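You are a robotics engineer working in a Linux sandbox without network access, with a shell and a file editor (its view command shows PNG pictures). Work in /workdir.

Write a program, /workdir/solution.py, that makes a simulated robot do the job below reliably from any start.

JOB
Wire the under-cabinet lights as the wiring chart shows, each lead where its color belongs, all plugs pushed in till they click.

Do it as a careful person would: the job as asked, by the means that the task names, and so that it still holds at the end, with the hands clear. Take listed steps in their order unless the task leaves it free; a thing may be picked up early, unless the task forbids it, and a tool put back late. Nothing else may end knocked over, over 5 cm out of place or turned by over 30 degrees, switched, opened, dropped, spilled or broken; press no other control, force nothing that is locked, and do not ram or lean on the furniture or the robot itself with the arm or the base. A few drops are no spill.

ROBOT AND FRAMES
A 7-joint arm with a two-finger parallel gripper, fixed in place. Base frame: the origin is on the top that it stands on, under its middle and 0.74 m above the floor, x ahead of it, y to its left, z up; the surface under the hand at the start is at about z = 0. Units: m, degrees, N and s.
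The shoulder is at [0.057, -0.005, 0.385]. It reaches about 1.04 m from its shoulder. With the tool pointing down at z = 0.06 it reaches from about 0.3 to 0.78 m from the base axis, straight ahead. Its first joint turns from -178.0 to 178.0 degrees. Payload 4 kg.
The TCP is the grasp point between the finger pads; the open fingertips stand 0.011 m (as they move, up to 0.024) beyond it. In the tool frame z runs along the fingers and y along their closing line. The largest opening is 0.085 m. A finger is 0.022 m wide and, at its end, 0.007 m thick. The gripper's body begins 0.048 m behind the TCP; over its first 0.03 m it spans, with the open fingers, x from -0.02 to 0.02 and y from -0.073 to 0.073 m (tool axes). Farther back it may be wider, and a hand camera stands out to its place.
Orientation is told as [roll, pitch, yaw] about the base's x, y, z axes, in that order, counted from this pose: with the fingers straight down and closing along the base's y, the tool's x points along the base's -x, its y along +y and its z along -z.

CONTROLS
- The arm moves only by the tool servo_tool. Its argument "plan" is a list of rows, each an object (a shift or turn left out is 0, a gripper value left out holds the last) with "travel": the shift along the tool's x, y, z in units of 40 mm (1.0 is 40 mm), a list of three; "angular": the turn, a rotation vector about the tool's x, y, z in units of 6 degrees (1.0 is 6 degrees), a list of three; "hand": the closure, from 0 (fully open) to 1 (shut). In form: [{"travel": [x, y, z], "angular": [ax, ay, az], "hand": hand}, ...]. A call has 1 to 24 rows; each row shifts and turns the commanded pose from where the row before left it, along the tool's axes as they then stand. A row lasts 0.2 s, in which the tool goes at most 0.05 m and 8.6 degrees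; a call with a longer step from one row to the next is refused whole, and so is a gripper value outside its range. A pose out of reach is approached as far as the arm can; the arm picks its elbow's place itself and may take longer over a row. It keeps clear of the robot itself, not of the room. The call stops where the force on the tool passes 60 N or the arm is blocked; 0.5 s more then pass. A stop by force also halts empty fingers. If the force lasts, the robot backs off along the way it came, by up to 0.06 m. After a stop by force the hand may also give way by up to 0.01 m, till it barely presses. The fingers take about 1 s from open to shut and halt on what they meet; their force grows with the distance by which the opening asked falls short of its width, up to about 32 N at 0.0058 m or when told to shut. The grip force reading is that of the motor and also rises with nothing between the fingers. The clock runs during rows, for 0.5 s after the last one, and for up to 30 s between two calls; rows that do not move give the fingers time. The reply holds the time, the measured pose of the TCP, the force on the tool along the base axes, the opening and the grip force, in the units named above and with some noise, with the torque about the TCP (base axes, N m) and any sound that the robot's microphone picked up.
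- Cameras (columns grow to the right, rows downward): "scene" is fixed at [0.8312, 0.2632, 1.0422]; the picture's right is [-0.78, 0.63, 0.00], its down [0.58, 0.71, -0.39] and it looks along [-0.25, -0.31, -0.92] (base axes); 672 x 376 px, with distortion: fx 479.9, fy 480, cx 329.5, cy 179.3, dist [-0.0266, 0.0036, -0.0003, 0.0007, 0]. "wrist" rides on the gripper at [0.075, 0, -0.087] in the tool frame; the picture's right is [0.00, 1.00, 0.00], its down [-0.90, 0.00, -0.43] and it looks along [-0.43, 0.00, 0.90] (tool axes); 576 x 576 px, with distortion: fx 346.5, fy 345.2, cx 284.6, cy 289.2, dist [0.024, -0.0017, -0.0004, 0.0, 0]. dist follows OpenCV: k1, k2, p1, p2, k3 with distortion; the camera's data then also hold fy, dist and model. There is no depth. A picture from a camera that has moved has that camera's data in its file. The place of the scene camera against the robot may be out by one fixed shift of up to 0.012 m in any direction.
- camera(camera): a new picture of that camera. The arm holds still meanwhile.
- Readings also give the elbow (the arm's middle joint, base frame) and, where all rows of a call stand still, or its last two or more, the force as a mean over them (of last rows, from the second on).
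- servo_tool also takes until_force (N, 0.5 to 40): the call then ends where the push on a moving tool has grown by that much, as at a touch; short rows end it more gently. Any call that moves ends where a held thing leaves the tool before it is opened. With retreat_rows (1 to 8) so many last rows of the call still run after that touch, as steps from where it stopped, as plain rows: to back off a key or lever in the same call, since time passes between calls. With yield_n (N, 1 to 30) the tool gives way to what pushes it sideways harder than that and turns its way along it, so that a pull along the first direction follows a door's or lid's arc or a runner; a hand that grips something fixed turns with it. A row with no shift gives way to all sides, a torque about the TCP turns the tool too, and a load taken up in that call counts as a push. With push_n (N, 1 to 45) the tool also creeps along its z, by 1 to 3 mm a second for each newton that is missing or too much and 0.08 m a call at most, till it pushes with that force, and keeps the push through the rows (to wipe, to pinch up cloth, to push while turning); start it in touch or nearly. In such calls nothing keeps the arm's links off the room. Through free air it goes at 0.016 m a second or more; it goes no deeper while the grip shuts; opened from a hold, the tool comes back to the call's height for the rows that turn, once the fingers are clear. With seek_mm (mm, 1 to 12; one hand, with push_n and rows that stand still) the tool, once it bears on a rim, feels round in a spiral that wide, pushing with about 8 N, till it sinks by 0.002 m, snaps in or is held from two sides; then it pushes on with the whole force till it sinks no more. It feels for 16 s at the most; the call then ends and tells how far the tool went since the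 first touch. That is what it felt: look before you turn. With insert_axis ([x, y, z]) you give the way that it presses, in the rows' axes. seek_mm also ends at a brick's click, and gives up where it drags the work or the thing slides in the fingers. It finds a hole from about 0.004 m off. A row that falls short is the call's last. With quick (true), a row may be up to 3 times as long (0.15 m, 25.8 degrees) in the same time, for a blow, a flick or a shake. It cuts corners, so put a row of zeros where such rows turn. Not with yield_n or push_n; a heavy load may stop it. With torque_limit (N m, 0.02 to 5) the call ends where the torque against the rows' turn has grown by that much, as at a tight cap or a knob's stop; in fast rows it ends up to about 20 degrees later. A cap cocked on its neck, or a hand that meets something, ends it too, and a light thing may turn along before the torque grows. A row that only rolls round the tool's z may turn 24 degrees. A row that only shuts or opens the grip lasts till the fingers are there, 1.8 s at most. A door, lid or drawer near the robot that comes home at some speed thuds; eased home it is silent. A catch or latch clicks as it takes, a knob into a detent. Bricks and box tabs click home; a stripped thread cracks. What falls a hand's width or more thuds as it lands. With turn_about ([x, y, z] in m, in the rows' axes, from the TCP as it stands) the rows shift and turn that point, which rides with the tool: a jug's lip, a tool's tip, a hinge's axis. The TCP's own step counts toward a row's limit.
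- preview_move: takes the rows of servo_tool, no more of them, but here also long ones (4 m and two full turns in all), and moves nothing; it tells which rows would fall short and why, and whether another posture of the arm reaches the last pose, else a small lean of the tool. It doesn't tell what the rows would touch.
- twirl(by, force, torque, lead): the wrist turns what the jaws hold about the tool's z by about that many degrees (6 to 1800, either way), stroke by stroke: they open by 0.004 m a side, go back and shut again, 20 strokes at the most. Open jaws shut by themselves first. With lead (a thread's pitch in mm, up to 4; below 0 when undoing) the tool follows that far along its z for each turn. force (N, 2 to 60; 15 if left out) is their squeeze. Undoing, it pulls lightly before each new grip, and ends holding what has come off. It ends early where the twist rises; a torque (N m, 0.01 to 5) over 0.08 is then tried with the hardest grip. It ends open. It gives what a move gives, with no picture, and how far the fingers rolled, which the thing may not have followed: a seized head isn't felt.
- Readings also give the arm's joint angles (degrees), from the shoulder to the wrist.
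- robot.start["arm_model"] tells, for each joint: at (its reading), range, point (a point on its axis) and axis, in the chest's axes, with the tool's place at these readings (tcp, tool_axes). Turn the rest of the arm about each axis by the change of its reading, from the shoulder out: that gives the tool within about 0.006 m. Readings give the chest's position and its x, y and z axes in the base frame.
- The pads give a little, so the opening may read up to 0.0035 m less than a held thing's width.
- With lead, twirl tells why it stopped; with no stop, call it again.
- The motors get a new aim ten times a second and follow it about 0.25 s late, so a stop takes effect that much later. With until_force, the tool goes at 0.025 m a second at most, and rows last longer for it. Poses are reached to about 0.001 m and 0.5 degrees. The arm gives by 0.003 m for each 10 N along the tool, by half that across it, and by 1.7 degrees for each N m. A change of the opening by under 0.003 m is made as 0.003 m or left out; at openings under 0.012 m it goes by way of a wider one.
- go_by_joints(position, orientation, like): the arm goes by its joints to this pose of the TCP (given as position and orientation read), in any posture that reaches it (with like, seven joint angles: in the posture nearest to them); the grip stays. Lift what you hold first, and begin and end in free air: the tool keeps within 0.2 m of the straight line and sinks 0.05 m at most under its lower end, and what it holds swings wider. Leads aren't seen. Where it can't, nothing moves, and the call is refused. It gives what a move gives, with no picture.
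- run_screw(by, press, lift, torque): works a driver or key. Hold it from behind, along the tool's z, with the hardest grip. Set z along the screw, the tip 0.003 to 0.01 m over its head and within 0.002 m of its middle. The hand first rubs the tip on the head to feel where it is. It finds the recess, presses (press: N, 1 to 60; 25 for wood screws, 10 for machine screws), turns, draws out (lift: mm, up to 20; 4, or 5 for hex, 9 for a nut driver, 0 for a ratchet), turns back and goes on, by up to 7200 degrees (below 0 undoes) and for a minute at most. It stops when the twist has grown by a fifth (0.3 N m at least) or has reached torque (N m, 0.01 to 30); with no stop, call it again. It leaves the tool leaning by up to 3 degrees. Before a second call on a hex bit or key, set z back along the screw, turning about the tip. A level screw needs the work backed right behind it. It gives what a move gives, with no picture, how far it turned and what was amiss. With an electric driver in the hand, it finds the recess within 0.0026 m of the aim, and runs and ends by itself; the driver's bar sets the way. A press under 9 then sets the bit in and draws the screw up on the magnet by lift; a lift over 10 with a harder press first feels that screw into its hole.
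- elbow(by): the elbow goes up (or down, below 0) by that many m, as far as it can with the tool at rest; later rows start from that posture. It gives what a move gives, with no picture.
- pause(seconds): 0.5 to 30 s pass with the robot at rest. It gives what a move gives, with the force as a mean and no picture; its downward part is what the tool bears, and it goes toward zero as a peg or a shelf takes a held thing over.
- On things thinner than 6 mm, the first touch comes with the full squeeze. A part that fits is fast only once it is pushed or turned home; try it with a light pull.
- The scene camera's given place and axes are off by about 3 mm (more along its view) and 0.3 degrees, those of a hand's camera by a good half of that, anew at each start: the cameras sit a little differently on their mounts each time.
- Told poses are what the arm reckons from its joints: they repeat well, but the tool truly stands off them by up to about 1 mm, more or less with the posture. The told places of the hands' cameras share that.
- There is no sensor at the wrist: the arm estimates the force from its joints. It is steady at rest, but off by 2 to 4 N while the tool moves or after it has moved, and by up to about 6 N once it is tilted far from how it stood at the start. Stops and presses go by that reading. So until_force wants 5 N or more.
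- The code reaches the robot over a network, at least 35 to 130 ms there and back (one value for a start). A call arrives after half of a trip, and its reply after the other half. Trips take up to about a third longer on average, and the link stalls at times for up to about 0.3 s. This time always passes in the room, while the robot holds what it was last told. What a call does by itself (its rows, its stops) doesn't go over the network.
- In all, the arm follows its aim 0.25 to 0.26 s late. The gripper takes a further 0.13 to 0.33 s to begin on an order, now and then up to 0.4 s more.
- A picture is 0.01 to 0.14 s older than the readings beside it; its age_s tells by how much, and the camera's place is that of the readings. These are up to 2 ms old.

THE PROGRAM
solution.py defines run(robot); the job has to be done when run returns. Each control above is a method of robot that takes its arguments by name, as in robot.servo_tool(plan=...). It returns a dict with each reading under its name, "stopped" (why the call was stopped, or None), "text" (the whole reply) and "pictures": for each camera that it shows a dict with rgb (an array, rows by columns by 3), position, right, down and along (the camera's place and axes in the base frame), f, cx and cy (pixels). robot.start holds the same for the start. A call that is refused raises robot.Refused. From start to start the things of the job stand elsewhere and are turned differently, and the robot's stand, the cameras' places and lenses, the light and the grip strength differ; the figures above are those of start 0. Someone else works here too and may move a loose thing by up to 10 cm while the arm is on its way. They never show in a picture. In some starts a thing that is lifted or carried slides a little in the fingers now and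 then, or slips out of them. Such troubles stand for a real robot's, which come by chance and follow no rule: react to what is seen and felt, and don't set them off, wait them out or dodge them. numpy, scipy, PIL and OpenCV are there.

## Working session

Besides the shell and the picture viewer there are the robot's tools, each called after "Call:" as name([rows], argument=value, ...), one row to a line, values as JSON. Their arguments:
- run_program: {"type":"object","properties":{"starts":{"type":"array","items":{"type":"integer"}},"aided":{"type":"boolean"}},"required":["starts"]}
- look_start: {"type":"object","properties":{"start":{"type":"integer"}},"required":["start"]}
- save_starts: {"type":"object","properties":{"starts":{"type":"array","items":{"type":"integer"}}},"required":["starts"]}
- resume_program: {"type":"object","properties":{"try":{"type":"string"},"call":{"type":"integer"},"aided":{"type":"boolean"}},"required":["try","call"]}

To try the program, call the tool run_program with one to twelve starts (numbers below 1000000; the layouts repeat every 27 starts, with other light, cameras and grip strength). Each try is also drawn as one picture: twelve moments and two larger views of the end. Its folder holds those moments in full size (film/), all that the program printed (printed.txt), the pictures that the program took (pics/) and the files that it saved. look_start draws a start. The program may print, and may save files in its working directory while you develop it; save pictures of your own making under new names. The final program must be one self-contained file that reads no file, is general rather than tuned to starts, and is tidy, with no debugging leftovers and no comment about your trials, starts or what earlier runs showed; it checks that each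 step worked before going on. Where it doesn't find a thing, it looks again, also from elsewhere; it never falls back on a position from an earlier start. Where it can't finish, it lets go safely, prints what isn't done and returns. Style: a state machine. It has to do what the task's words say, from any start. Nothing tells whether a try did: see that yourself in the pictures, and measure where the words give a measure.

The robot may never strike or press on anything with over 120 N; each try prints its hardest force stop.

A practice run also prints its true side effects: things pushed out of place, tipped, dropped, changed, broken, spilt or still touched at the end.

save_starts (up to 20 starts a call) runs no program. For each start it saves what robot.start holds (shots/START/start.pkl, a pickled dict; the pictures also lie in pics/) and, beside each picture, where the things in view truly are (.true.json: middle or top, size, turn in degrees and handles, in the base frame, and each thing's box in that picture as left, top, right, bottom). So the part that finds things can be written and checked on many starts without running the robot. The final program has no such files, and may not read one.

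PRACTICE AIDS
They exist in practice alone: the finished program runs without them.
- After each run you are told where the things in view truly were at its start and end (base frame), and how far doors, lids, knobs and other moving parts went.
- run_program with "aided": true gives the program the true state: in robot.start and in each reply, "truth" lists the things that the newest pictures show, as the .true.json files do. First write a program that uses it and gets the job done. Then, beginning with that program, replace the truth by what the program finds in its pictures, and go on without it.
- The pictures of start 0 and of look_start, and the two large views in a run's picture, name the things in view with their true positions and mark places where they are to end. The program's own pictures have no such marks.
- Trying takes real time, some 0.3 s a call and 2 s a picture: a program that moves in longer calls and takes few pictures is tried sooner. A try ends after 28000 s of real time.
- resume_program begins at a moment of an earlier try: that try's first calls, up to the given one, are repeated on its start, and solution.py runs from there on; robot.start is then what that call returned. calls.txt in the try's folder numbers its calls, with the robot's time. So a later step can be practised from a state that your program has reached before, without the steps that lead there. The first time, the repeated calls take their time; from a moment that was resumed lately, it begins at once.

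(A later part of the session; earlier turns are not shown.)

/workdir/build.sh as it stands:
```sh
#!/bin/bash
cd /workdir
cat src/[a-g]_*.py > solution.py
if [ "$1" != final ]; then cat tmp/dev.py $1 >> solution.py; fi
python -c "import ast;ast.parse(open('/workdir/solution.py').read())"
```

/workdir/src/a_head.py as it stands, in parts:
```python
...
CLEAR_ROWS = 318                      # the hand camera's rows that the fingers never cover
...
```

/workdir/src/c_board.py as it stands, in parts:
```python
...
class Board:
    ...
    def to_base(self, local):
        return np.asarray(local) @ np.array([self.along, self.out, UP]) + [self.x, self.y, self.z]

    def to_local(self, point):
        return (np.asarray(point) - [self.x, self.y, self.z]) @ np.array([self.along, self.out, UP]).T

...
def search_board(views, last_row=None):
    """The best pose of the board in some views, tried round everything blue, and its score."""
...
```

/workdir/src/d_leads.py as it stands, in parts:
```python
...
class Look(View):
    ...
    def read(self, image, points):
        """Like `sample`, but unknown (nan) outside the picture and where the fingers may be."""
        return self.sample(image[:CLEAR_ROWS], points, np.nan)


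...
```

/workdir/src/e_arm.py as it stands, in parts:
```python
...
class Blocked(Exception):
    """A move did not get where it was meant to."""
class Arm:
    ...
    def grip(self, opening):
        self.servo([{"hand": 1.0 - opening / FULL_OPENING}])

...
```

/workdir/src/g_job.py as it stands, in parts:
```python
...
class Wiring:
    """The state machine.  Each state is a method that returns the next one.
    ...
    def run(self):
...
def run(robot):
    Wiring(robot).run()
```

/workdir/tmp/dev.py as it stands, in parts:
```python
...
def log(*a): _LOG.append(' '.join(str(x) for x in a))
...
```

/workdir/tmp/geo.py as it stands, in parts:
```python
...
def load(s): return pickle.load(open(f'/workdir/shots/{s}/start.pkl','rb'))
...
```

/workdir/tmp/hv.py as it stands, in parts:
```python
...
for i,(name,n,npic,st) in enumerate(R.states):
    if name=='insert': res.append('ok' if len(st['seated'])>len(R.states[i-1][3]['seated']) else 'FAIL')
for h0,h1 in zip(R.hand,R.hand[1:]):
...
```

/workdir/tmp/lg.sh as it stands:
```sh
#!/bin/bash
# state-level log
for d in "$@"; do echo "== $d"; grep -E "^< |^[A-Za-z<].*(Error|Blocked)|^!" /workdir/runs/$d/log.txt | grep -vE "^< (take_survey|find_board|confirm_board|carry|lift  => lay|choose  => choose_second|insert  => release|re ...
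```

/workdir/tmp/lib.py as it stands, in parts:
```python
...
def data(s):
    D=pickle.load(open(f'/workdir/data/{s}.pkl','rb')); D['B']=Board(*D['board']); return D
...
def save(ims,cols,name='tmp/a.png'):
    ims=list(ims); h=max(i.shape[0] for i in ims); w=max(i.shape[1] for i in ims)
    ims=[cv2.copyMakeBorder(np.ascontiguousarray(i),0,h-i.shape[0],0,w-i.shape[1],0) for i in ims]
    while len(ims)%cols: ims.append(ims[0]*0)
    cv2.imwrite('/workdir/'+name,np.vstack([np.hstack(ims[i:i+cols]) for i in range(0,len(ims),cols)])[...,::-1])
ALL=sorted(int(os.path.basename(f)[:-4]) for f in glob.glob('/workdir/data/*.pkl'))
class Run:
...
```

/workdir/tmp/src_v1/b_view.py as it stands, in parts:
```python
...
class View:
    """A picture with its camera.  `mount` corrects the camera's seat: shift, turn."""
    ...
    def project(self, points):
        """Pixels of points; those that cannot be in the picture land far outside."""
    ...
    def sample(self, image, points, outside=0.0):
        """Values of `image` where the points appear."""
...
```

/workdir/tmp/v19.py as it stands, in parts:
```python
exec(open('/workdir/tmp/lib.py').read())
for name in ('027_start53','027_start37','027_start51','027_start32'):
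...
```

```bash
cd /workdir && sed -i "s/res.append('ok' if len(st\['seated'\])>len(R.states\[i-1\]\[3\]\['seated'\]) else 'FAIL')/res.append(R.states[i+1][0][:5])/" tmp/hv.py && python tmp/hv.py 029_start32 5 13 && cp tmp/a.png tmp/b.png; grep -n -A3 "^> lift" runs/029_start32/log.txt | grep servo | cut -c1-170;  tmp/lg.sh 029_start32 | cut -c1-130 | tail -n +48; grep -n -A8 "^> seek" runs/029_start32/log.txt | cut -c1-250
```

```text
13 ['relea', 'relea', 'relea', 'relea', 'relea', 'relea', 'seek', 'level', 'seek', 'relea', 'level', 'relea', 'relea']
50-    call 35 servo_tool 23 {'until_force': 9.0} t 76.5 pos [0.3327, -0.1508, 0.4043] F [1.3, 1.4, -2.3] op 0.0129 j [-31, 2, -2, 105, 0, 73, 96]  
163-    call 104 servo_tool 14 {'until_force': 9.0} t 231.2 pos [0.3579, -0.3479, 0.1855] F [0.4, 0.5, -1.9] op 0.0129 j [-37, 36, 12, 101, 0, 44, 85]  
164-    call 105 servo_tool 14 {'until_force': 9.0} t 240.8 pos [0.3743, -0.3638, 0.4051] F [-1.2, 1.6, -1.0] op 0.0129 j [-36, 25, 14, 76, 1, 81, 87]  
278-    call 175 servo_tool 14 {'until_force': 9.0} t 394.8 pos [0.8085, 0.0981, 0.1846] F [0.5, 1.5, -0.5] op 0.0129 j [8, 67, 4, 33, -4, 69, -143]  
279-    call 176 servo_tool 14 {'until_force': 9.0} t 404.4 pos [0.8233, 0.0827, 0.4053] F [-1.2, 0.4, -0.5] op 0.0129 j [7, 50, 3, 35, -3, 70, -143]  
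355-    call 220 servo_tool 14 {'until_force': 9.0} t 496.3 pos [0.654, -0.0793, 0.1852] F [-0.1, 0.9, -1.4] op 0.0132 j [-13, 48, -4, 75, -3, 52, -125]  
356-    call 221 servo_tool 14 {'until_force': 9.0} t 505.9 pos [0.6692, -0.0947, 0.4047] F [-0.1, 1.9, -5.1] op 0.0132 j [-13, 42, -4, 46, -3, 88, -126]  
445-    call 274 servo_tool 23 {'until_force': 9.0} t 621.4 pos [0.6536, -0.0286, 0.4043] F [-0.7, 0.9, -0.9] op 0.0129 j [-3, 42, -1, 45, 1, 93, 44]  
546-    call 335 servo_tool 14 {'until_force': 9.0} t 742.3 pos [0.9062, 0.1019, 0.1909] F [0.1, -0.2, -1.0] op 0.0137 j [11, 69, 16, 34, -18, 48, -135]  
547-    call 336 servo_tool 13 {'until_force': 9.0} t 751.7 pos [0.9212, 0.0859, 0.4052] F [-1.7, -0.6, -0.6] op 0.0137 j [10, 55, 17, 34, -18, 50, -134]  
610-    call 379 servo_tool 14 {'until_force': 9.0} t 845.7 pos [0.8595, -0.195, 0.1853] F [0.2, 1.2, -1.0] op 0.0129 j [-16, 69, -9, 33, 10, 54, 64]  
611-    call 380 servo_tool 14 {'until_force': 9.0} t 855.3 pos [0.8748, -0.2099, 0.4057] F [-1.7, 1.6, 0.7] op 0.0129 j [-17, 54, -9, 33, 10, 56, 65]  
< seek => release
< choose_second_end yellow [-56.1 278.7 8. ] yaw -139 rise -0 sc 130 -> puck 1 bend -55 off [-1. -1.] => inspect
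< inspect yellow [-57.1 280.7 6.5] yaw -139 rise 0 sc 79 -> puck 1 cost 0.00 op 25 low 1.8 at [-56. 280.] => take
< take [-1. 0. 19.6] -0.3 op 13.2 => carry
< choose yellow [-14. 132. 8.] yaw 178 rise -0 sc 113 -> puck 1 => inspect
< inspect yellow [-17.5 134.5 6.5] yaw 180 rise -0 sc 80 -> puck 1 => take_survey
< choose yellow [313.7 135.9 8. ] yaw 2 rise -0 sc 114 -> puck 1 => inspect
< inspect yellow [314.7 137.7 6.9] yaw 0 rise 2 sc 82 -> puck 1 cost 1.55 op 25 low 1.8 at [310. 135.] => take
< take [ 0.1 -0. 23.4] 7.3 op 13.7 => lift
< lay puck 3 spot [135. 221.] => insert
< insert => level
< level => withdraw
< withdraw => put_down
< put_down => take_survey
< choose yellow [ 66.7 308.8 8. ] yaw -170 rise -0 sc 133 -> puck 3 => inspect
< inspect yellow [ 65.3 311.8 6.5] yaw -171 rise 0 sc 88 -> puck 3 cost 0.64 op 25 low 1.8 at [ 67. 312.] => take
< take [-1.5 -0. 18.6] -0.1 op 12.9 => lift
< lay puck 3 spot [135. 221.] => insert
< choose_second_end yellow [171.8 153.9 8. ] yaw 150 rise -0 sc 107 -> splitter 3 bend -126 off [ 37. -67.] => inspect
< inspect yellow [171.2 155. 7.1] yaw 148 rise -3 sc 75 -> splitter 3 cost 1.60 op 25 low 5.1 at [174. 157.] => take
< take [-1.4 -0. 22.8] 7.1 op 13.2 => carry
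< check [1.0, -1.3, -1.8, -2.0, -2.7, -3.6, -1.6, -1.3, -3.1, -3.6, -4.0, -3.7] => finish
< finish => None
368:> seek
369-    call 228 servo_tool 3 {} t 522.9 pos [0.4199, -0.0203, 0.0545] F [-0.8, 1.3, -0.7] op 0.0132 j [-14, 48, -10, 120, 15, 17, -54]  
370-    call 229 servo_tool 2 {} t 523.9 pos [0.4218, -0.0196, 0.0524] F [0.0, 1.5, -0.8] op 0.0132 j [-16, 49, -12, 117, 15, 20, -52]  
371-    call 230 servo_tool 13 {'until_force': 6.0} t 525.6 pos [0.4186, -0.0165, 0.0534] F [1.1, 0.1, -0.1] op 0.0129 j [-15, 49, -12, 118, 15, 20, -52]  stopped in row 6: the force on the tool changed by as much as was asked; the commanded pose now
372-    call 231 servo_tool 2 {'seek_mm': 6.0} t 530.9 pos [0.4067, -0.0041, 0.0531] F [1.9, -0.8, -1.4] op 0.0129 j [-3, 47, -2, 126, 14, 7, -58] snap stopped in row 2: it sank and bears again, or is held from two sides; the commanded pose is now th
373-< seek  => release cpu 0.0
374-> release
375-    call 232 servo_tool 1 {} t 532.1 pos [0.4066, -0.0041, 0.053] F [0.8, 0.4, -0.4] op 0.0241 j [-3, 47, -2, 126, 14, 7, -58]  
376-    call 233 servo_tool 3 {} t 533.2 pos [0.4069, -0.005, 0.0933] F [0.6, 1.0, -1.3] op 0.0241 j [-5, 40, -5, 126, 13, 14, -57]  
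--
457:> seek
458-    call 281 servo_tool 3 {} t 637.8 pos [0.5833, 0.153, 0.0532] F [1.0, 0.7, -0.4] op 0.0129 j [25, 57, 14, 87, -17, 36, -49]  
459-    call 282 servo_tool 2 {} t 638.7 pos [0.5857, 0.1555, 0.0524] F [0.3, 1.4, 0.1] op 0.0129 j [24, 58, 13, 85, -18, 39, -48]  
460-    call 283 servo_tool 11 {'until_force': 6.0} t 640.8 pos [0.5815, 0.1606, 0.052] F [3.2, 1.6, -1.6] op 0.0129 j [24, 58, 13, 86, -18, 38, -48]  stopped in row 8: the force on the tool changed by as much as was asked; the commanded pose now lie
461-    call 284 servo_tool 2 {'seek_mm': 6.0} t 645.7 pos [0.5757, 0.1667, 0.0531] F [2.2, -1.0, 0.0] op 0.0129 j [29, 57, 16, 88, -17, 36, -52] snap stopped in row 2: it sank and bears again, or is held from two sides; the commanded pose is now the
462-< seek  => release cpu 0.0
463-> release
464-    call 285 servo_tool 1 {} t 647.0 pos [0.5756, 0.1667, 0.053] F [1.5, -0.5, 0.4] op 0.0241 j [29, 57, 16, 88, -17, 36, -52]  
465-    call 286 servo_tool 3 {} t 648.2 pos [0.5742, 0.169, 0.0933] F [-0.7, -0.2, 0.0] op 0.0241 j [30, 53, 17, 89, -16, 40, -53]  
```

View /workdir/tmp/b.png

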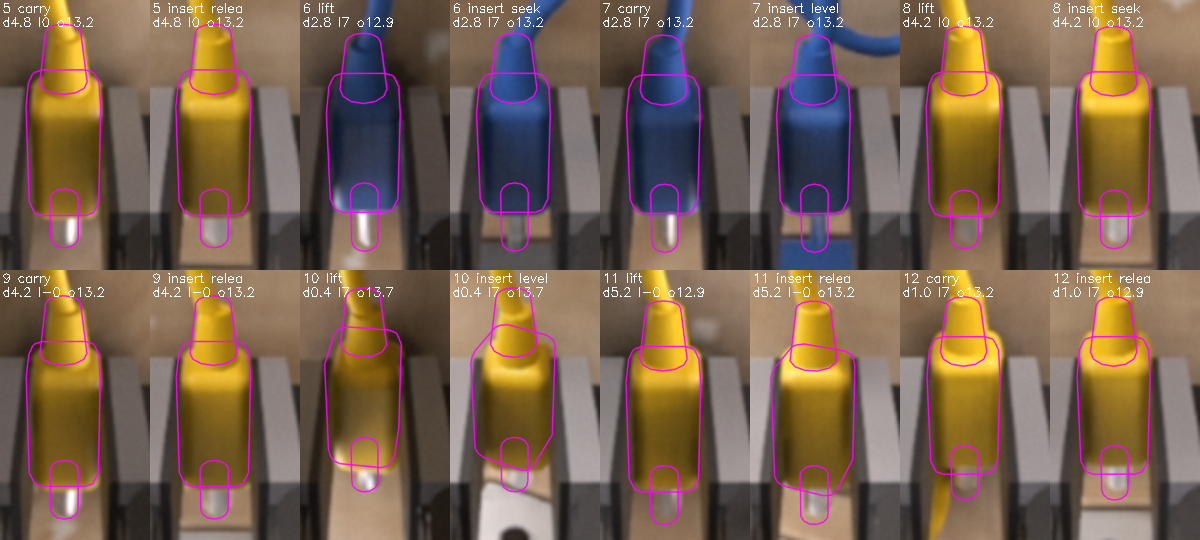

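```bash
cd /workdir && cat > tmp/x7.py <<'EOF'
def experiment(w):
    rng=np.random.default_rng(int(abs(w.robot.start['position'][0]*1e4+w.robot.start['position'][1]*1e5)))
    follow=w.arm.follow; budget=[3]
    def f(path,opening=None,**o):
        cur=[l for l in _LOG if l.startswith('> ')][-1][2:]
        if cur in('lift','lay','carry') and budget[0] and len(path)>8 and rng.random()<0.2:
            budget[0]-=1; k=int(len(path)*rng.uniform(0.3,0.95))
            follow(path[:k],opening,**o); w.arm.grip(0.03); w.arm.grip(0.0)
            log('! dropped in',cur,np.round(w.board.to_local(w.arm.aim[0])*1000))
            raise Blocked('test drop')
        follow(path,opening,**o)
    w.arm.follow=f
    Wiring.run(w)
EOF
./build.sh tmp/x7.py
```

```text
(no output)
```

Call:
run_program(starts=[0,9,11,13,15,17])

```text
start 0: the program ran to its end; ended at 1079 s after 572 calls; force stops 0; side effects: light supply a on the floor; light supply b on the floor; picture: runs/030_start0/film.png
truly, at the start (base frame, m): black lead middle [0.592, -0.154, 0.003]; black plug middle [0.715, -0.265, 0.007], turned -156.0 degrees; black plug middle [0.468, -0.042, 0.007], turned -163.0 degrees; blue lead middle [0.651, -0.14, 0.003]; blue plug middle [0.778, -0.252, 0.007], turned -171.0 degrees; blue plug middle [0.525, -0.028, 0.007], turned -180.0 degrees; red lead middle [0.769, -0.143, 0.003]; red plug middle [0.873, -0.274, 0.007], turned -172.0 degrees; red plug middle [0.666, -0.012, 0.007], turned -161.0 degrees; yellow lead middle [0.319, 0.12, 0.003]; yellow plug middle [0.454, 0.023, 0.007], turned 78.0 degrees; yellow plug middle [0.184, 0.218, 0.007], turned 73.0 degrees; yellow lead middle [0.447, 0.236, 0.003]; yellow plug middle [0.573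, 0.127, 0.007], turned 73.0 degrees; yellow plug middle [0.32, 0.344, 0.007], turned 69.0 degrees; yellow lead middle [0.402, 0.193, 0.003]
truly, at the end (base frame, m): black lead middle [0.955, 0.124, -0.737]; black plug middle [1.017, 0.027, -0.733], turned -108.0 degrees; blue lead middle [0.66, -0.13, 0.016]; blue plug middle [0.566, -0.162, 0.032], turned 29.0 degrees; blue plug middle [0.641, -0.236, 0.032], turned 126.0 degrees; red lead middle [0.537, -0.014, 0.018]; red plug middle [0.427, -0.019, 0.033], turned 43.0 degrees; red plug middle [0.54, -0.132, 0.032], turned -160.0 degrees; yellow lead middle [0.395, 0.133, 0.016]; yellow plug middle [0.37, 0.038, 0.032], turned 92.0 degrees; yellow plug middle [0.285, 0.123, 0.033], turned -56.0 degrees; yellow lead middle [0.509, 0.019, 0.017]; yellow plug middle [0.398, 0.01, 0.033], turned 48.0 degrees; yellow plug middle [0.483, -0.075, 0.032], turned -161.0 degrees; yellow lead middle [0.338, 0.179, 0.017]; yellow plug middle [0.215, 0.193, 0.033], turned 41.0 degrees
Not done: the black lead from driver OUT to dimmer IN.
seated 10 calls 572 t 1079.1 mishaps 3 seeks 1 refused 0 pops 0 {'recover>take_survey': 3, 'inspect>take_survey': 1, 'choose>tow': 15, 'insert>seek': 1, 'seek>release': 1, 'choose>take_survey': 15, 'choose>check': 2, 'check>take_survey': 1}

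start 9: the program ran to its end; ended at 1247 s after 694 calls; force stops 0; side effects: light second a on the floor; light second b on the floor; picture: runs/030_start9/film.png
truly, at the start (base frame, m): black lead middle [0.613, -0.143, 0.003]; black plug middle [0.742, -0.249, 0.007], turned -153.0 degrees; black plug middle [0.484, -0.037, 0.007], turned -160.0 degrees; blue lead middle [0.624, -0.097, 0.003]; blue plug middle [0.753, -0.206, 0.007], turned -169.0 degrees; blue plug middle [0.495, 0.013, 0.007], turned -178.0 degrees; red lead middle [0.646, -0.025, 0.003]; red plug middle [0.758, -0.148, 0.007], turned -168.0 degrees; red plug middle [0.533, 0.098, 0.007], turned -157.0 degrees; yellow lead middle [0.43, 0.233, 0.003]; yellow plug middle [0.56, 0.127, 0.007], turned 72.0 degrees; yellow plug middle [0.301, 0.338, 0.007], turned 70.0 degrees; yellow lead middle [0.299, 0.252, 0.003]; yellow plug middle [0.411, 0.129, 0.007], turned 66.0 degrees; yellow plug middle [0.187, 0.376, 0.007], turned 62.0 degrees; yellow lead middle [0.25, 0.228, 0.003]
truly, at the end (base frame, m): black lead middle [0.627, -0.1, 0.016]; black plug middle [0.621, -0.213, 0.032], turned 25.0 degrees; black plug middle [0.526, -0.118, 0.032], turned -146.0 degrees; blue lead middle [0.591, -0.06, 0.018]; blue plug middle [0.496, -0.091, 0.032], turned 26.0 degrees; blue plug middle [0.57, -0.165, 0.032], turned -176.0 degrees; red lead middle [0.465, 0.057, 0.016]; red plug middle [0.356, 0.052, 0.032], turned 129.0 degrees; red plug middle [0.469, -0.061, 0.033], turned -150.0 degrees; yellow lead middle [0.269, 0.254, 0.017]; yellow plug middle [0.27, 0.138, 0.032], turned -55.0 degrees; yellow plug middle [0.146, 0.264, 0.032], turned 102.0 degrees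; yellow lead middle [0.323, 0.204, 0.015]; yellow plug middle [0.299, 0.108, 0.032], turned 80.0 degrees; yellow plug middle [0.214, 0.193, 0.032], turned 136.0 degrees; wiring chart middle [0.301, -0.239, 0.133], turned 142.0 degrees
Not done: the yellow lead from puck 1 to splitter 1.
seated 10 calls 694 t 1246.8 mishaps 3 seeks 0 refused 0 pops 1 {'choose_second_end>take_survey': 1, 'choose_second_end>unplug': 1, 'unplug>lift': 1, 'recover>take_survey': 3, 'choose>take_survey': 15, 'choose>check': 13, 'check>take_survey': 12, 'inspect>take_survey': 2, 'choose>tow': 1}

start 11: the program ran to its end; ended at 876 s after 406 calls; force stops 0; side effects: none; picture: runs/030_start11/film.png
truly, at the start (base frame, m): black lead middle [0.352, -0.101, 0.003]; black plug middle [0.479, 0.007, 0.007], turned 100.0 degrees; blue lead middle [0.321, -0.178, 0.003]; blue plug middle [0.221, -0.313, 0.007], turned 105.0 degrees; blue plug middle [0.414, -0.039, 0.007], turned 60.0 degrees; red lead middle [0.524, -0.161, 0.003]; red plug middle [0.424, -0.295, 0.007], turned 113.0 degrees; red plug middle [0.624, -0.028, 0.007], turned 124.0 degrees; yellow lead middle [0.708, 0.084, 0.003]; yellow plug middle [0.578, -0.02, 0.007], turned -30.0 degrees; yellow plug middle [0.838, 0.189, 0.007], turned -32.0 degrees; yellow lead middle [0.634, 0.202, 0.003]; yellow plug middle [0.527, 0.075, 0.007], turned -16.0 degrees; yellow plug middle [0.742, 0.329, 0.007], turned -21.0 degrees; yellow lead middle [0.783, 0.006, 0.003]; yellow plug middle [0.651, -0.095, 0.007], turned -31.0 degrees
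truly, at the end (base frame, m): black lead middle [0.394, -0.133, 0.016]; black plug middle [0.282, -0.126, 0.033], turned -124.0 degrees; black plug middle [0.377, -0.031, 0.032], turned 135.0 degrees; blue lead middle [0.43, -0.101, 0.018]; blue plug middle [0.33, -0.075, 0.032], turned -135.0 degrees; blue plug middle [0.404, -0.001, 0.032], turned -135.0 degrees; red lead middle [0.553, 0.03, 0.02]; red plug middle [0.434, 0.026, 0.033], turned -36.0 degrees; red plug middle [0.547, 0.139, 0.032], turned 154.0 degrees; yellow lead middle [0.587, 0.058, 0.016]; yellow plug middle [0.575, 0.167, 0.032], turned -36.0 degrees; yellow plug middle [0.49, 0.082, 0.032], turned 137.0 degrees; yellow lead middle [0.754, 0.239, 0.019]; yellow plug middle [0.632, 0.224, 0.032], turned -155.0 degrees; yellow plug middle [0.759, 0.351, 0.032], turned 45.0 degrees; yellow lead middle [0.701, 0.171, 0.018]
seated 12 calls 406 t 876.2 mishaps 2 seeks 1 refused 0 pops 1 {'take>take_survey': 2, 'choose_second_end>unplug': 1, 'unplug>lift': 1, 'recover>take_survey': 2, 'insert>level': 1, 'level>release': 1, 'insert>seek': 1, 'seek>release': 1}

start 13: the program ran to its end; ended at 1200 s after 679 calls; force stops 0; side effects: none; picture: runs/030_start13/film.png
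truly, at the start (base frame, m): black lead middle [0.706, -0.245, 0.003]; black plug middle [0.84, -0.344, 0.007], turned -150.0 degrees; black plug middle [0.572, -0.145, 0.007], turned -157.0 degrees; blue lead middle [0.644, -0.052, 0.003]; blue plug middle [0.722, -0.202, 0.007], turned 159.0 degrees; blue plug middle [0.566, 0.098, 0.007], turned -83.0 degrees; red lead middle [0.732, -0.064, 0.003]; red plug middle [0.818, -0.207, 0.007], turned -179.0 degrees; red plug middle [0.646, 0.079, 0.007], turned -168.0 degrees; yellow lead middle [0.489, 0.118, 0.005]; yellow plug middle [0.635, 0.036, 0.008], turned 155.0 degrees; yellow plug middle [0.352, 0.212, 0.007], turned 82.0 degrees; yellow lead middle [0.356, 0.092, 0.003]; yellow plug middle [0.494, -0.001, 0.007], turned 78.0 degrees; yellow plug middle [0.218, 0.185, 0.007], turned 81.0 degrees; yellow lead middle [0.576, 0.221, 0.003]
truly, at the end (base frame, m): black lead middle [0.697, -0.171, 0.015]; black plug middle [0.596, -0.188, 0.032], turned -45.0 degrees; black plug middle [0.692, -0.284, 0.032], turned 134.0 degrees; blue lead middle [0.662, -0.131, 0.018]; blue plug middle [0.566, -0.162, 0.032], turned 37.0 degrees; blue plug middle [0.641, -0.236, 0.032], turned -146.0 degrees; red lead middle [0.539, -0.018, 0.022]; red plug middle [0.54, -0.132, 0.033], turned -44.0 degrees; red plug middle [0.427, -0.019, 0.033], turned -45.0 degrees; yellow lead middle [0.394, 0.134, 0.016]; yellow plug middle [0.285, 0.123, 0.032], turned 128.0 degrees; yellow plug middle [0.37, 0.038, 0.032], turned -145.0 degrees; yellow lead middle [0.219, 0.388, -0.085]; yellow plug middle [0.279, 0.311, 0.007], turned -139.0 degrees; yellow lead middle [0.338, 0.18, 0.021]; yellow plug middle [0.215, 0.193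, 0.033], turned 39.0 degrees
Not done: the yellow lead from puck 1 to splitter 1.
seated 10 calls 679 t 1200.3 mishaps 3 seeks 1 refused 0 pops 0 {'recover>take_survey': 3, 'inspect>take_survey': 1, 'choose>tow': 1, 'insert>seek': 1, 'seek>release': 1, 'choose>take_survey': 14, 'choose>check': 15, 'check>take_survey': 14}

start 15: the program ran to its end; ended at 861 s after 399 calls; force stops 0; side effects: none; picture: runs/030_start15/film.png
truly, at the start (base frame, m): black lead middle [0.397, -0.068, 0.003]; black plug middle [0.271, -0.177, 0.007], turned 132.0 degrees; black plug middle [0.524, 0.041, 0.007], turned 93.0 degrees; blue lead middle [0.308, -0.161, 0.004]; blue plug middle [0.403, -0.023, 0.007], turned 58.0 degrees; red lead middle [0.499, -0.166, 0.003]; red plug middle [0.428, -0.317, 0.007], turned 125.0 degrees; red plug middle [0.569, -0.016, 0.007], turned 135.0 degrees; yellow lead middle [0.683, 0.208, 0.003]; yellow plug middle [0.554, 0.102, 0.007], turned -29.0 degrees; yellow plug middle [0.811, 0.314, 0.007], turned -31.0 degrees; yellow lead middle [0.781, 0.1, 0.005]; yellow plug middle [0.673, -0.03, 0.007], turned -74.0 degrees; yellow plug middle [0.899, 0.215, 0.007], turned 61.0 degrees; yellow lead middle [0.759, 0.007, 0.003]; yellow plug middle [0.683, -0.141, 0.007], turned -9.0 degrees
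truly, at the end (base frame, m): black lead middle [0.394, -0.133, 0.016]; black plug middle [0.282, -0.126, 0.033], turned -125.0 degrees; black plug middle [0.377, -0.031, 0.032], turned 141.0 degrees; blue lead middle [0.427, -0.103, 0.019]; blue plug middle [0.33, -0.075, 0.032], turned -135.0 degrees; blue plug middle [0.404, -0.001, 0.032], turned -135.0 degrees; red lead middle [0.552, 0.03, 0.016]; red plug middle [0.434, 0.026, 0.033], turned -27.0 degrees; red plug middle [0.547, 0.139, 0.032], turned 158.0 degrees; yellow lead middle [0.7, 0.171, 0.017]; yellow plug middle [0.688, 0.28, 0.032], turned -24.0 degrees; yellow plug middle [0.603, 0.195, 0.032], turned 158.0 degrees; yellow lead middle [0.585, 0.058, 0.018]; yellow plug middle [0.575, 0.167, 0.032], turned -35.0 degrees; yellow plug middle [0.49, 0.082, 0.032], turned 122.0 degrees; yellow lead middle [0.747, 0.229, 0.017]
seated 12 calls 399 t 861.2 mishaps 3 seeks 0 refused 0 pops 1 {'recover>take_survey': 3, 'choose_second_end>unplug': 1, 'unplug>lift': 1, 'choose>take_survey': 1, 'insert>level': 1, 'level>release': 1}

start 17: the program ran to its end; ended at 1027 s after 477 calls; force stops 0; side effects: none; picture: runs/030_start17/film.png
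truly, at the start (base frame, m): black lead middle [0.647, -0.226, 0.003]; black plug middle [0.771, -0.337, 0.007], turned -155.0 degrees; black plug middle [0.523, -0.114, 0.007], turned -163.0 degrees; blue lead middle [0.586, -0.102, 0.003]; blue plug middle [0.743, -0.162, 0.007], turned -49.0 degrees; blue plug middle [0.435, -0.026, 0.007], turned -114.0 degrees; red lead middle [0.77, -0.234, 0.003]; red plug middle [0.895, -0.344, 0.007], turned -117.0 degrees; red plug middle [0.646, -0.121, 0.007], turned 136.0 degrees; yellow lead middle [0.367, 0.111, 0.003]; yellow plug middle [0.479, -0.013, 0.007], turned 64.0 degrees; yellow plug middle [0.256, 0.235, 0.007], turned 61.0 degrees; yellow lead middle [0.538, 0.168, 0.003]; yellow plug middle [0.634, 0.032, 0.007], turned 59.0 degrees; yellow plug middle [0.442, 0.305, 0.007], turned 55.0 degrees; yellow lead middle [0.457, 0.101, 0.003]
truly, at the end (base frame, m): black lead middle [0.698, -0.171, 0.015]; black plug middle [0.692, -0.284, 0.032], turned -34.0 degrees; black plug middle [0.596, -0.188, 0.032], turned 114.0 degrees; blue lead middle [0.672, -0.143, 0.023]; blue plug middle [0.641, -0.236, 0.032], turned -146.0 degrees; blue plug middle [0.566, -0.162, 0.032], turned -5.0 degrees; red lead middle [0.537, -0.013, 0.019]; red plug middle [0.427, -0.019, 0.033], turned -45.0 degrees; red plug middle [0.54, -0.132, 0.032], turned -45.0 degrees; yellow lead middle [0.332, 0.184, 0.019]; yellow plug middle [0.214, 0.193, 0.032], turned 135.0 degrees; yellow plug middle [0.342, 0.066, 0.032], turned 135.0 degrees; yellow lead middle [0.395, 0.134, 0.016]; yellow plug middle [0.37, 0.038, 0.032], turned 52.0 degrees; yellow plug middle [0.285, 0.123, 0.033], turned -54.0 degrees; yellow lead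 middle [0.507, 0.021, 0.016]
seated 12 calls 477 t 1027.0 mishaps 3 seeks 1 refused 0 pops 0 {'inspect>take_survey': 5, 'choose>tow': 3, 'recover>take_survey': 3, 'choose>take_survey': 1, 'insert>seek': 1, 'seek>release': 1}
```

```bash
cd /workdir && grep -H "dropped in" runs/030_*/log.txt; cat > tmp/v20.py <<'EOF'
exec(open('/workdir/tmp/lib.py').read())
ims=[]
for name in sys.argv[1:]:
    R=Run(name); Ls=[View(R.pics[i],R.mount) for i in (0,1)]
    res=0.003
    u,nn=np.meshgrid(np.arange(-0.8,0.8,res),np.arange(-0.25,0.6,res))
    P=R.B.to_base(np.dstack([u,nn,0*u]))
    d=np.array([np.linalg.norm((P-L.origin)[...,:2],axis=-1)+(L.project(P)[...,1]>CLEAR_ROWS+30)+(L.project(P)[...,1]<0) for L in Ls]).argmin(0)
    S=np.array([L.sample(L.rgb,P) for L in Ls]); im=np.take_along_axis(S,d[None,...,None],0)[0].copy()
    sp=R.dir+'/pics'
    for n in (0.2,0.3,0.4): cv2.line(im,(0,int((n+0.25)/res)),(im.shape[1],int((n+0.25)/res)),(0,255,0),1)
    for uu in (-0.6,-0.4,0,0.4,0.6): cv2.line(im,(int((uu+0.8)/res),0),(int((uu+0.8)/res),im.shape[0]),(0,255,0),1)
    b=R.B.to_local([0,0,0]); cv2.circle(im,(int((b[0]+0.8)/res),int((b[1]+0.25)/res)),20,(255,0,0),2)
    cv2.putText(im,f'{name} base {b[0]:.2f} {b[1]:.2f}',(3,14),0,0.5,(255,255,0),1); ims.append(im)
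save(ims,3)
EOF
python tmp/v20.py 030_start0 030_start9 030_start11 030_start13 029_start43 028_start51; ls runs/030_start0 runs/030_start0/pics | head -20
```

```text
runs/030_start0/log.txt:! dropped in lay [326. 215. 405.]
runs/030_start0/log.txt:! dropped in lay [-67. 200. 405.]
runs/030_start0/log.txt:! dropped in lift [ 82. 140. 318.]
runs/030_start11/log.txt:! dropped in lift [280.  55. 245.]
runs/030_start11/log.txt:! dropped in lift [ 15. 185. 163.]
runs/030_start13/log.txt:! dropped in lift [ 46.  73. 302.]
runs/030_start13/log.txt:! dropped in lay [248. 106. 405.]
runs/030_start13/log.txt:! dropped in lay [ 70. 196. 405.]
runs/030_start15/log.txt:! dropped in carry [-220.  234.   78.]
runs/030_start15/log.txt:! dropped in carry [-208.  239.   78.]
runs/030_start15/log.txt:! dropped in lay [-169.  221.  273.]
runs/030_start17/log.txt:! dropped in lay [353. 129. 292.]
runs/030_start17/log.txt:! dropped in lay [ 13. 252. 405.]
runs/030_start17/log.txt:! dropped in lay [-39. 116. 155.]
runs/030_start9/log.txt:! dropped in carry [278. 190.  80.]
runs/030_start9/log.txt:! dropped in carry [-112.  141.   79.]
runs/030_start9/log.txt:! dropped in lay [205. 259. 405.]
runs/030_start0:
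calls.txt
dev.pkl
film
film.png
log.txt
pics
printed.txt
solution.py

runs/030_start0/pics:
000_scene.json
000_scene.png
000_wrist.json
000_wrist.png
003_wrist.json
003_wrist.png
005_wrist.json
005_wrist.png
009_wrist.json
```

View /workdir/tmp/a.png

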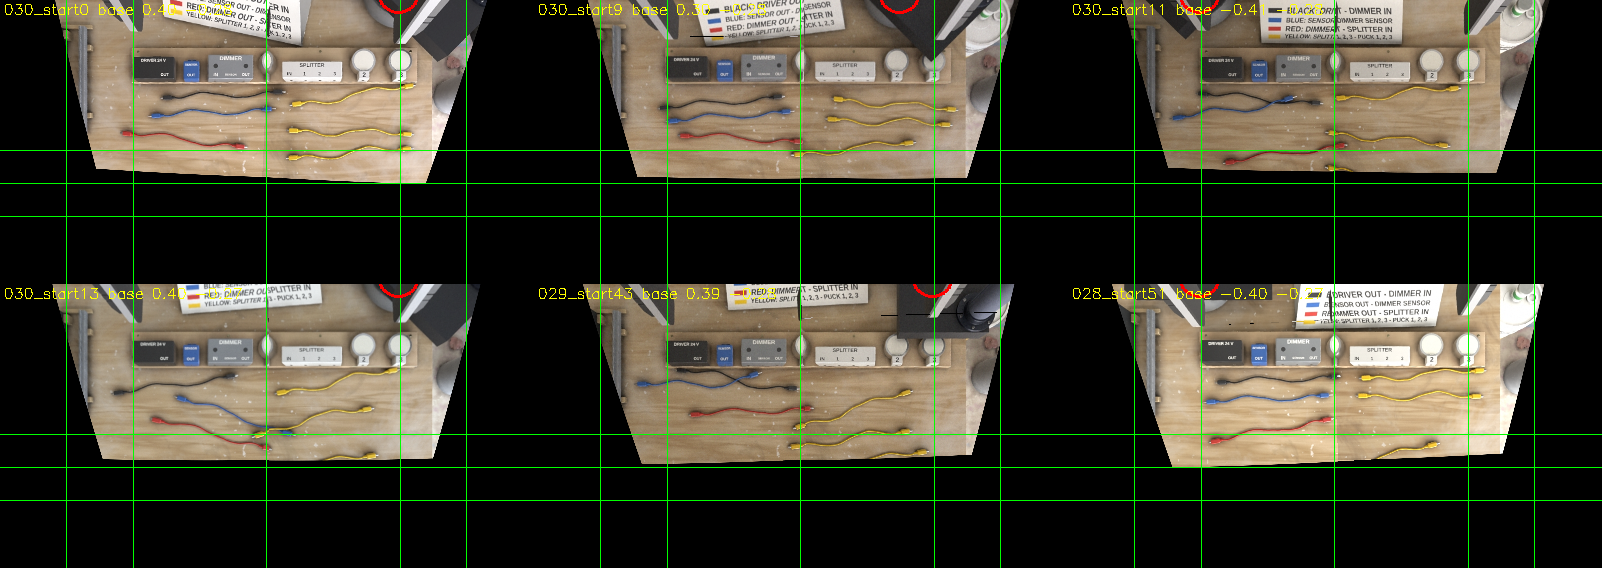

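```bash
cd /workdir && grep -h "stopped" runs/0[12]*/log.txt | sed -E 's/.*(stopped in row)[ 0-9]*//' | cut -c1-70 | sort | uniq -c | sort -rn | head; tmp/lg.sh 030_start0 | grep -E "tow" | cut -c1-120 | head -8; cat > tmp/v21.py <<'EOF'
exec(open('/workdir/tmp/lib.py').read())
ims=[]
for name in ('027_start53','027_start37','027_start51','027_start32'):
    D=pickle.load(open(f'/workdir/runs/{name}/dev.pkl','rb'))
    V=[View(p) for p in D['pics'][:3]]
    B,s=search_board(V,CLEAR_ROWS); res=0.0025
    u,nn=np.meshgrid(np.arange(-0.95,0.65,res),np.arange(-0.25,0.65,res))
    P=B.to_base(np.dstack([u,nn,0*u]))
    def bad(L):
        p=L.project(P); return (p[...,1]>CLEAR_ROWS+20)|(p[...,1]<0)|(p[...,0]<0)|(p[...,0]>575)
    d=np.array([np.linalg.norm((P-L.origin)[...,:2],axis=-1)+bad(L) for L in V]).argmin(0)
    S=np.array([L.sample(L.rgb,P) for L in V]); im=np.take_along_axis(S,d[None,...,None],0)[0].copy()
    for n in (0.3,0.4,0.5): cv2.line(im,(0,int((n+0.25)/res)),(im.shape[1],int((n+0.25)/res)),(0,255,0),1)
    for uu in (-0.6,-0.5,0,0.5): cv2.line(im,(int((uu+0.95)/res),0),(int((uu+0.95)/res),im.shape[0]),(0,255,0),1)
    ims.append(im)
save(ims,2)
EOF
python tmp/v21.py
```

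```text
    777 : the force on the tool changed by as much as was asked; the commanded
     58 : it sank and bears again, or is held from two sides; the commanded po
     54     pic 0 call 2 ['stopped', 'text', 'taken', 'pictures']
      4     raise Blocked(stopped or "the arm fell short")
      3     pic 0 call 3 ['stopped', 'text', 'taken', 'pictures']
      2 : the arm was blocked; the commanded pose is now the measured one
      2 : the arm was blocked (upper arm on something outside); the commanded 
      2     pic 0 call 2 ['stopped', 'text', 'taken', 'truth', 'pictures']
< choose red [-88.5 209.6 8. ] yaw -20 rise 0 sc 122 -> splitter 1 => tow
< tow cost 0.29 op 16 low 0.5 at [-128. 194.] => take_survey
< choose black [-547.9 132.8 8. ] yaw -90 rise -0 sc 86 -> puck 2 => tow
< tow => take_survey
< choose black [-547.9 131.7 8. ] yaw -87 rise 0 sc 87 -> puck 2 => tow
< tow => take_survey
< choose black [-548.2 131.1 8. ] yaw -86 rise 0 sc 90 -> puck 2 => tow
< tow => take_survey
```

View /workdir/tmp/a.png

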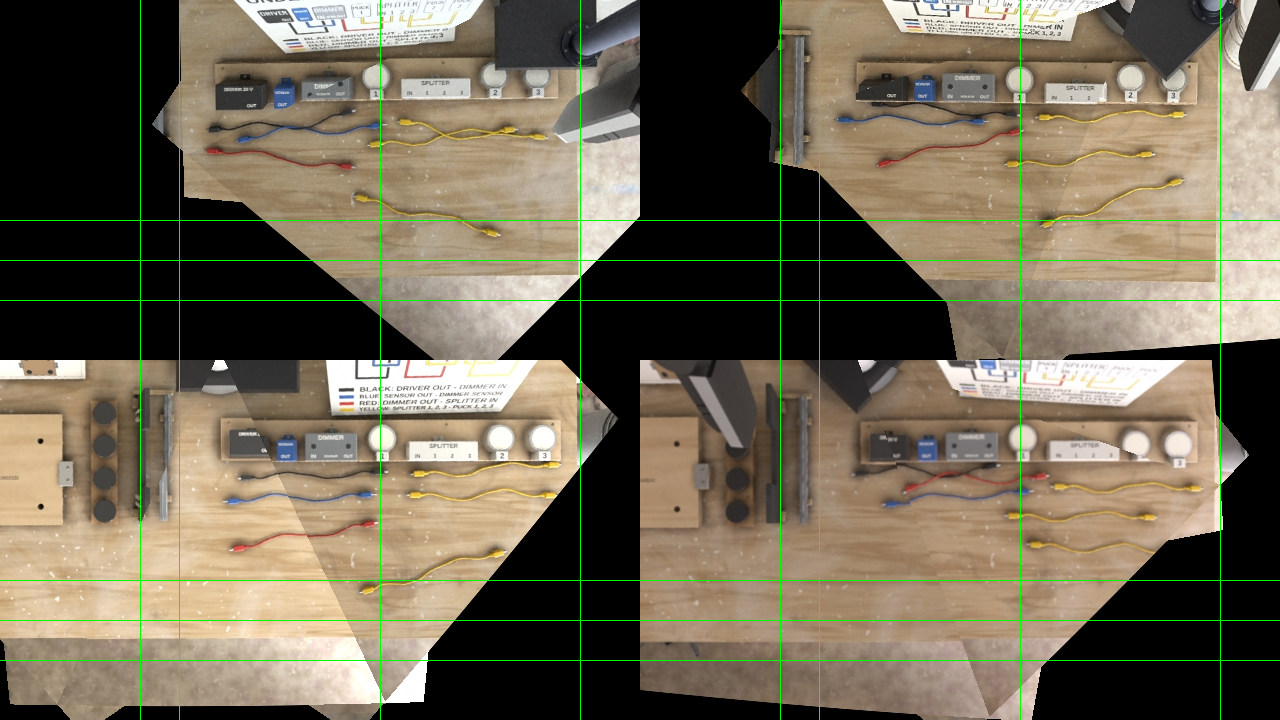

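```bash
cd /workdir && grep -l "arm was blocked" runs/*/log.txt; grep -h -B3 "upper arm on" runs/*/log.txt | cut -c1-230 | head -12; grep -H refused runs/02[3-9]*/log.txt | cut -c1-260; cat > tmp/v22.py <<'EOF'
import json,glob,sys
import numpy as np
exec(open('/workdir/tmp/lib.py').read())
lo=[];
for s in ALL:
    D=data(s)
print(D.keys(), ALL)
EOF
python tmp/v22.py
```

```text
runs/018_start4/log.txt
runs/019_start3/log.txt
    pic 154 call 714 
    call 715 servo_tool 7 {} t 1571.2 pos [0.4454, -0.0861, 0.1578] F [-0.4, -0.5, -0.1] op 0.0239 j [-68, 70, -84, 120, -104, -61, 176]  
    pic 155 call 716 
    call 717 servo_tool 6 {} t 1573.4 pos [0.472, -0.1203, 0.1676] F [1.1, -0.1, -0.4] op 0.0239 j [-61, 103, -119, 114, -88, -108, 176]  stopped in row 2: the arm was blocked (upper arm on something outside); the commanded pose i
! check Blocked('stopped in row 2: the arm was blocked (upper arm on something outside); the commanded pose is now the measured one')
runs/025_start43/log.txt:    refused go_by_joints it found no way there; nothing moved
runs/025_start53/log.txt:    refused go_by_joints it found no way there; nothing moved
runs/025_start53/log.txt:    refused go_by_joints it found no way there; nothing moved
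runs/027_start32/log.txt:    refused go_by_joints it found no way there; nothing moved
runs/029_start43/log.txt:    refused go_by_joints it found no way there; nothing moved
dict_keys(['over', 'holes', 'board', 'mount', 'survey', 'B']) [1, 2, 5, 7, 10, 12, 14, 16, 18, 21, 24, 25, 26]
```

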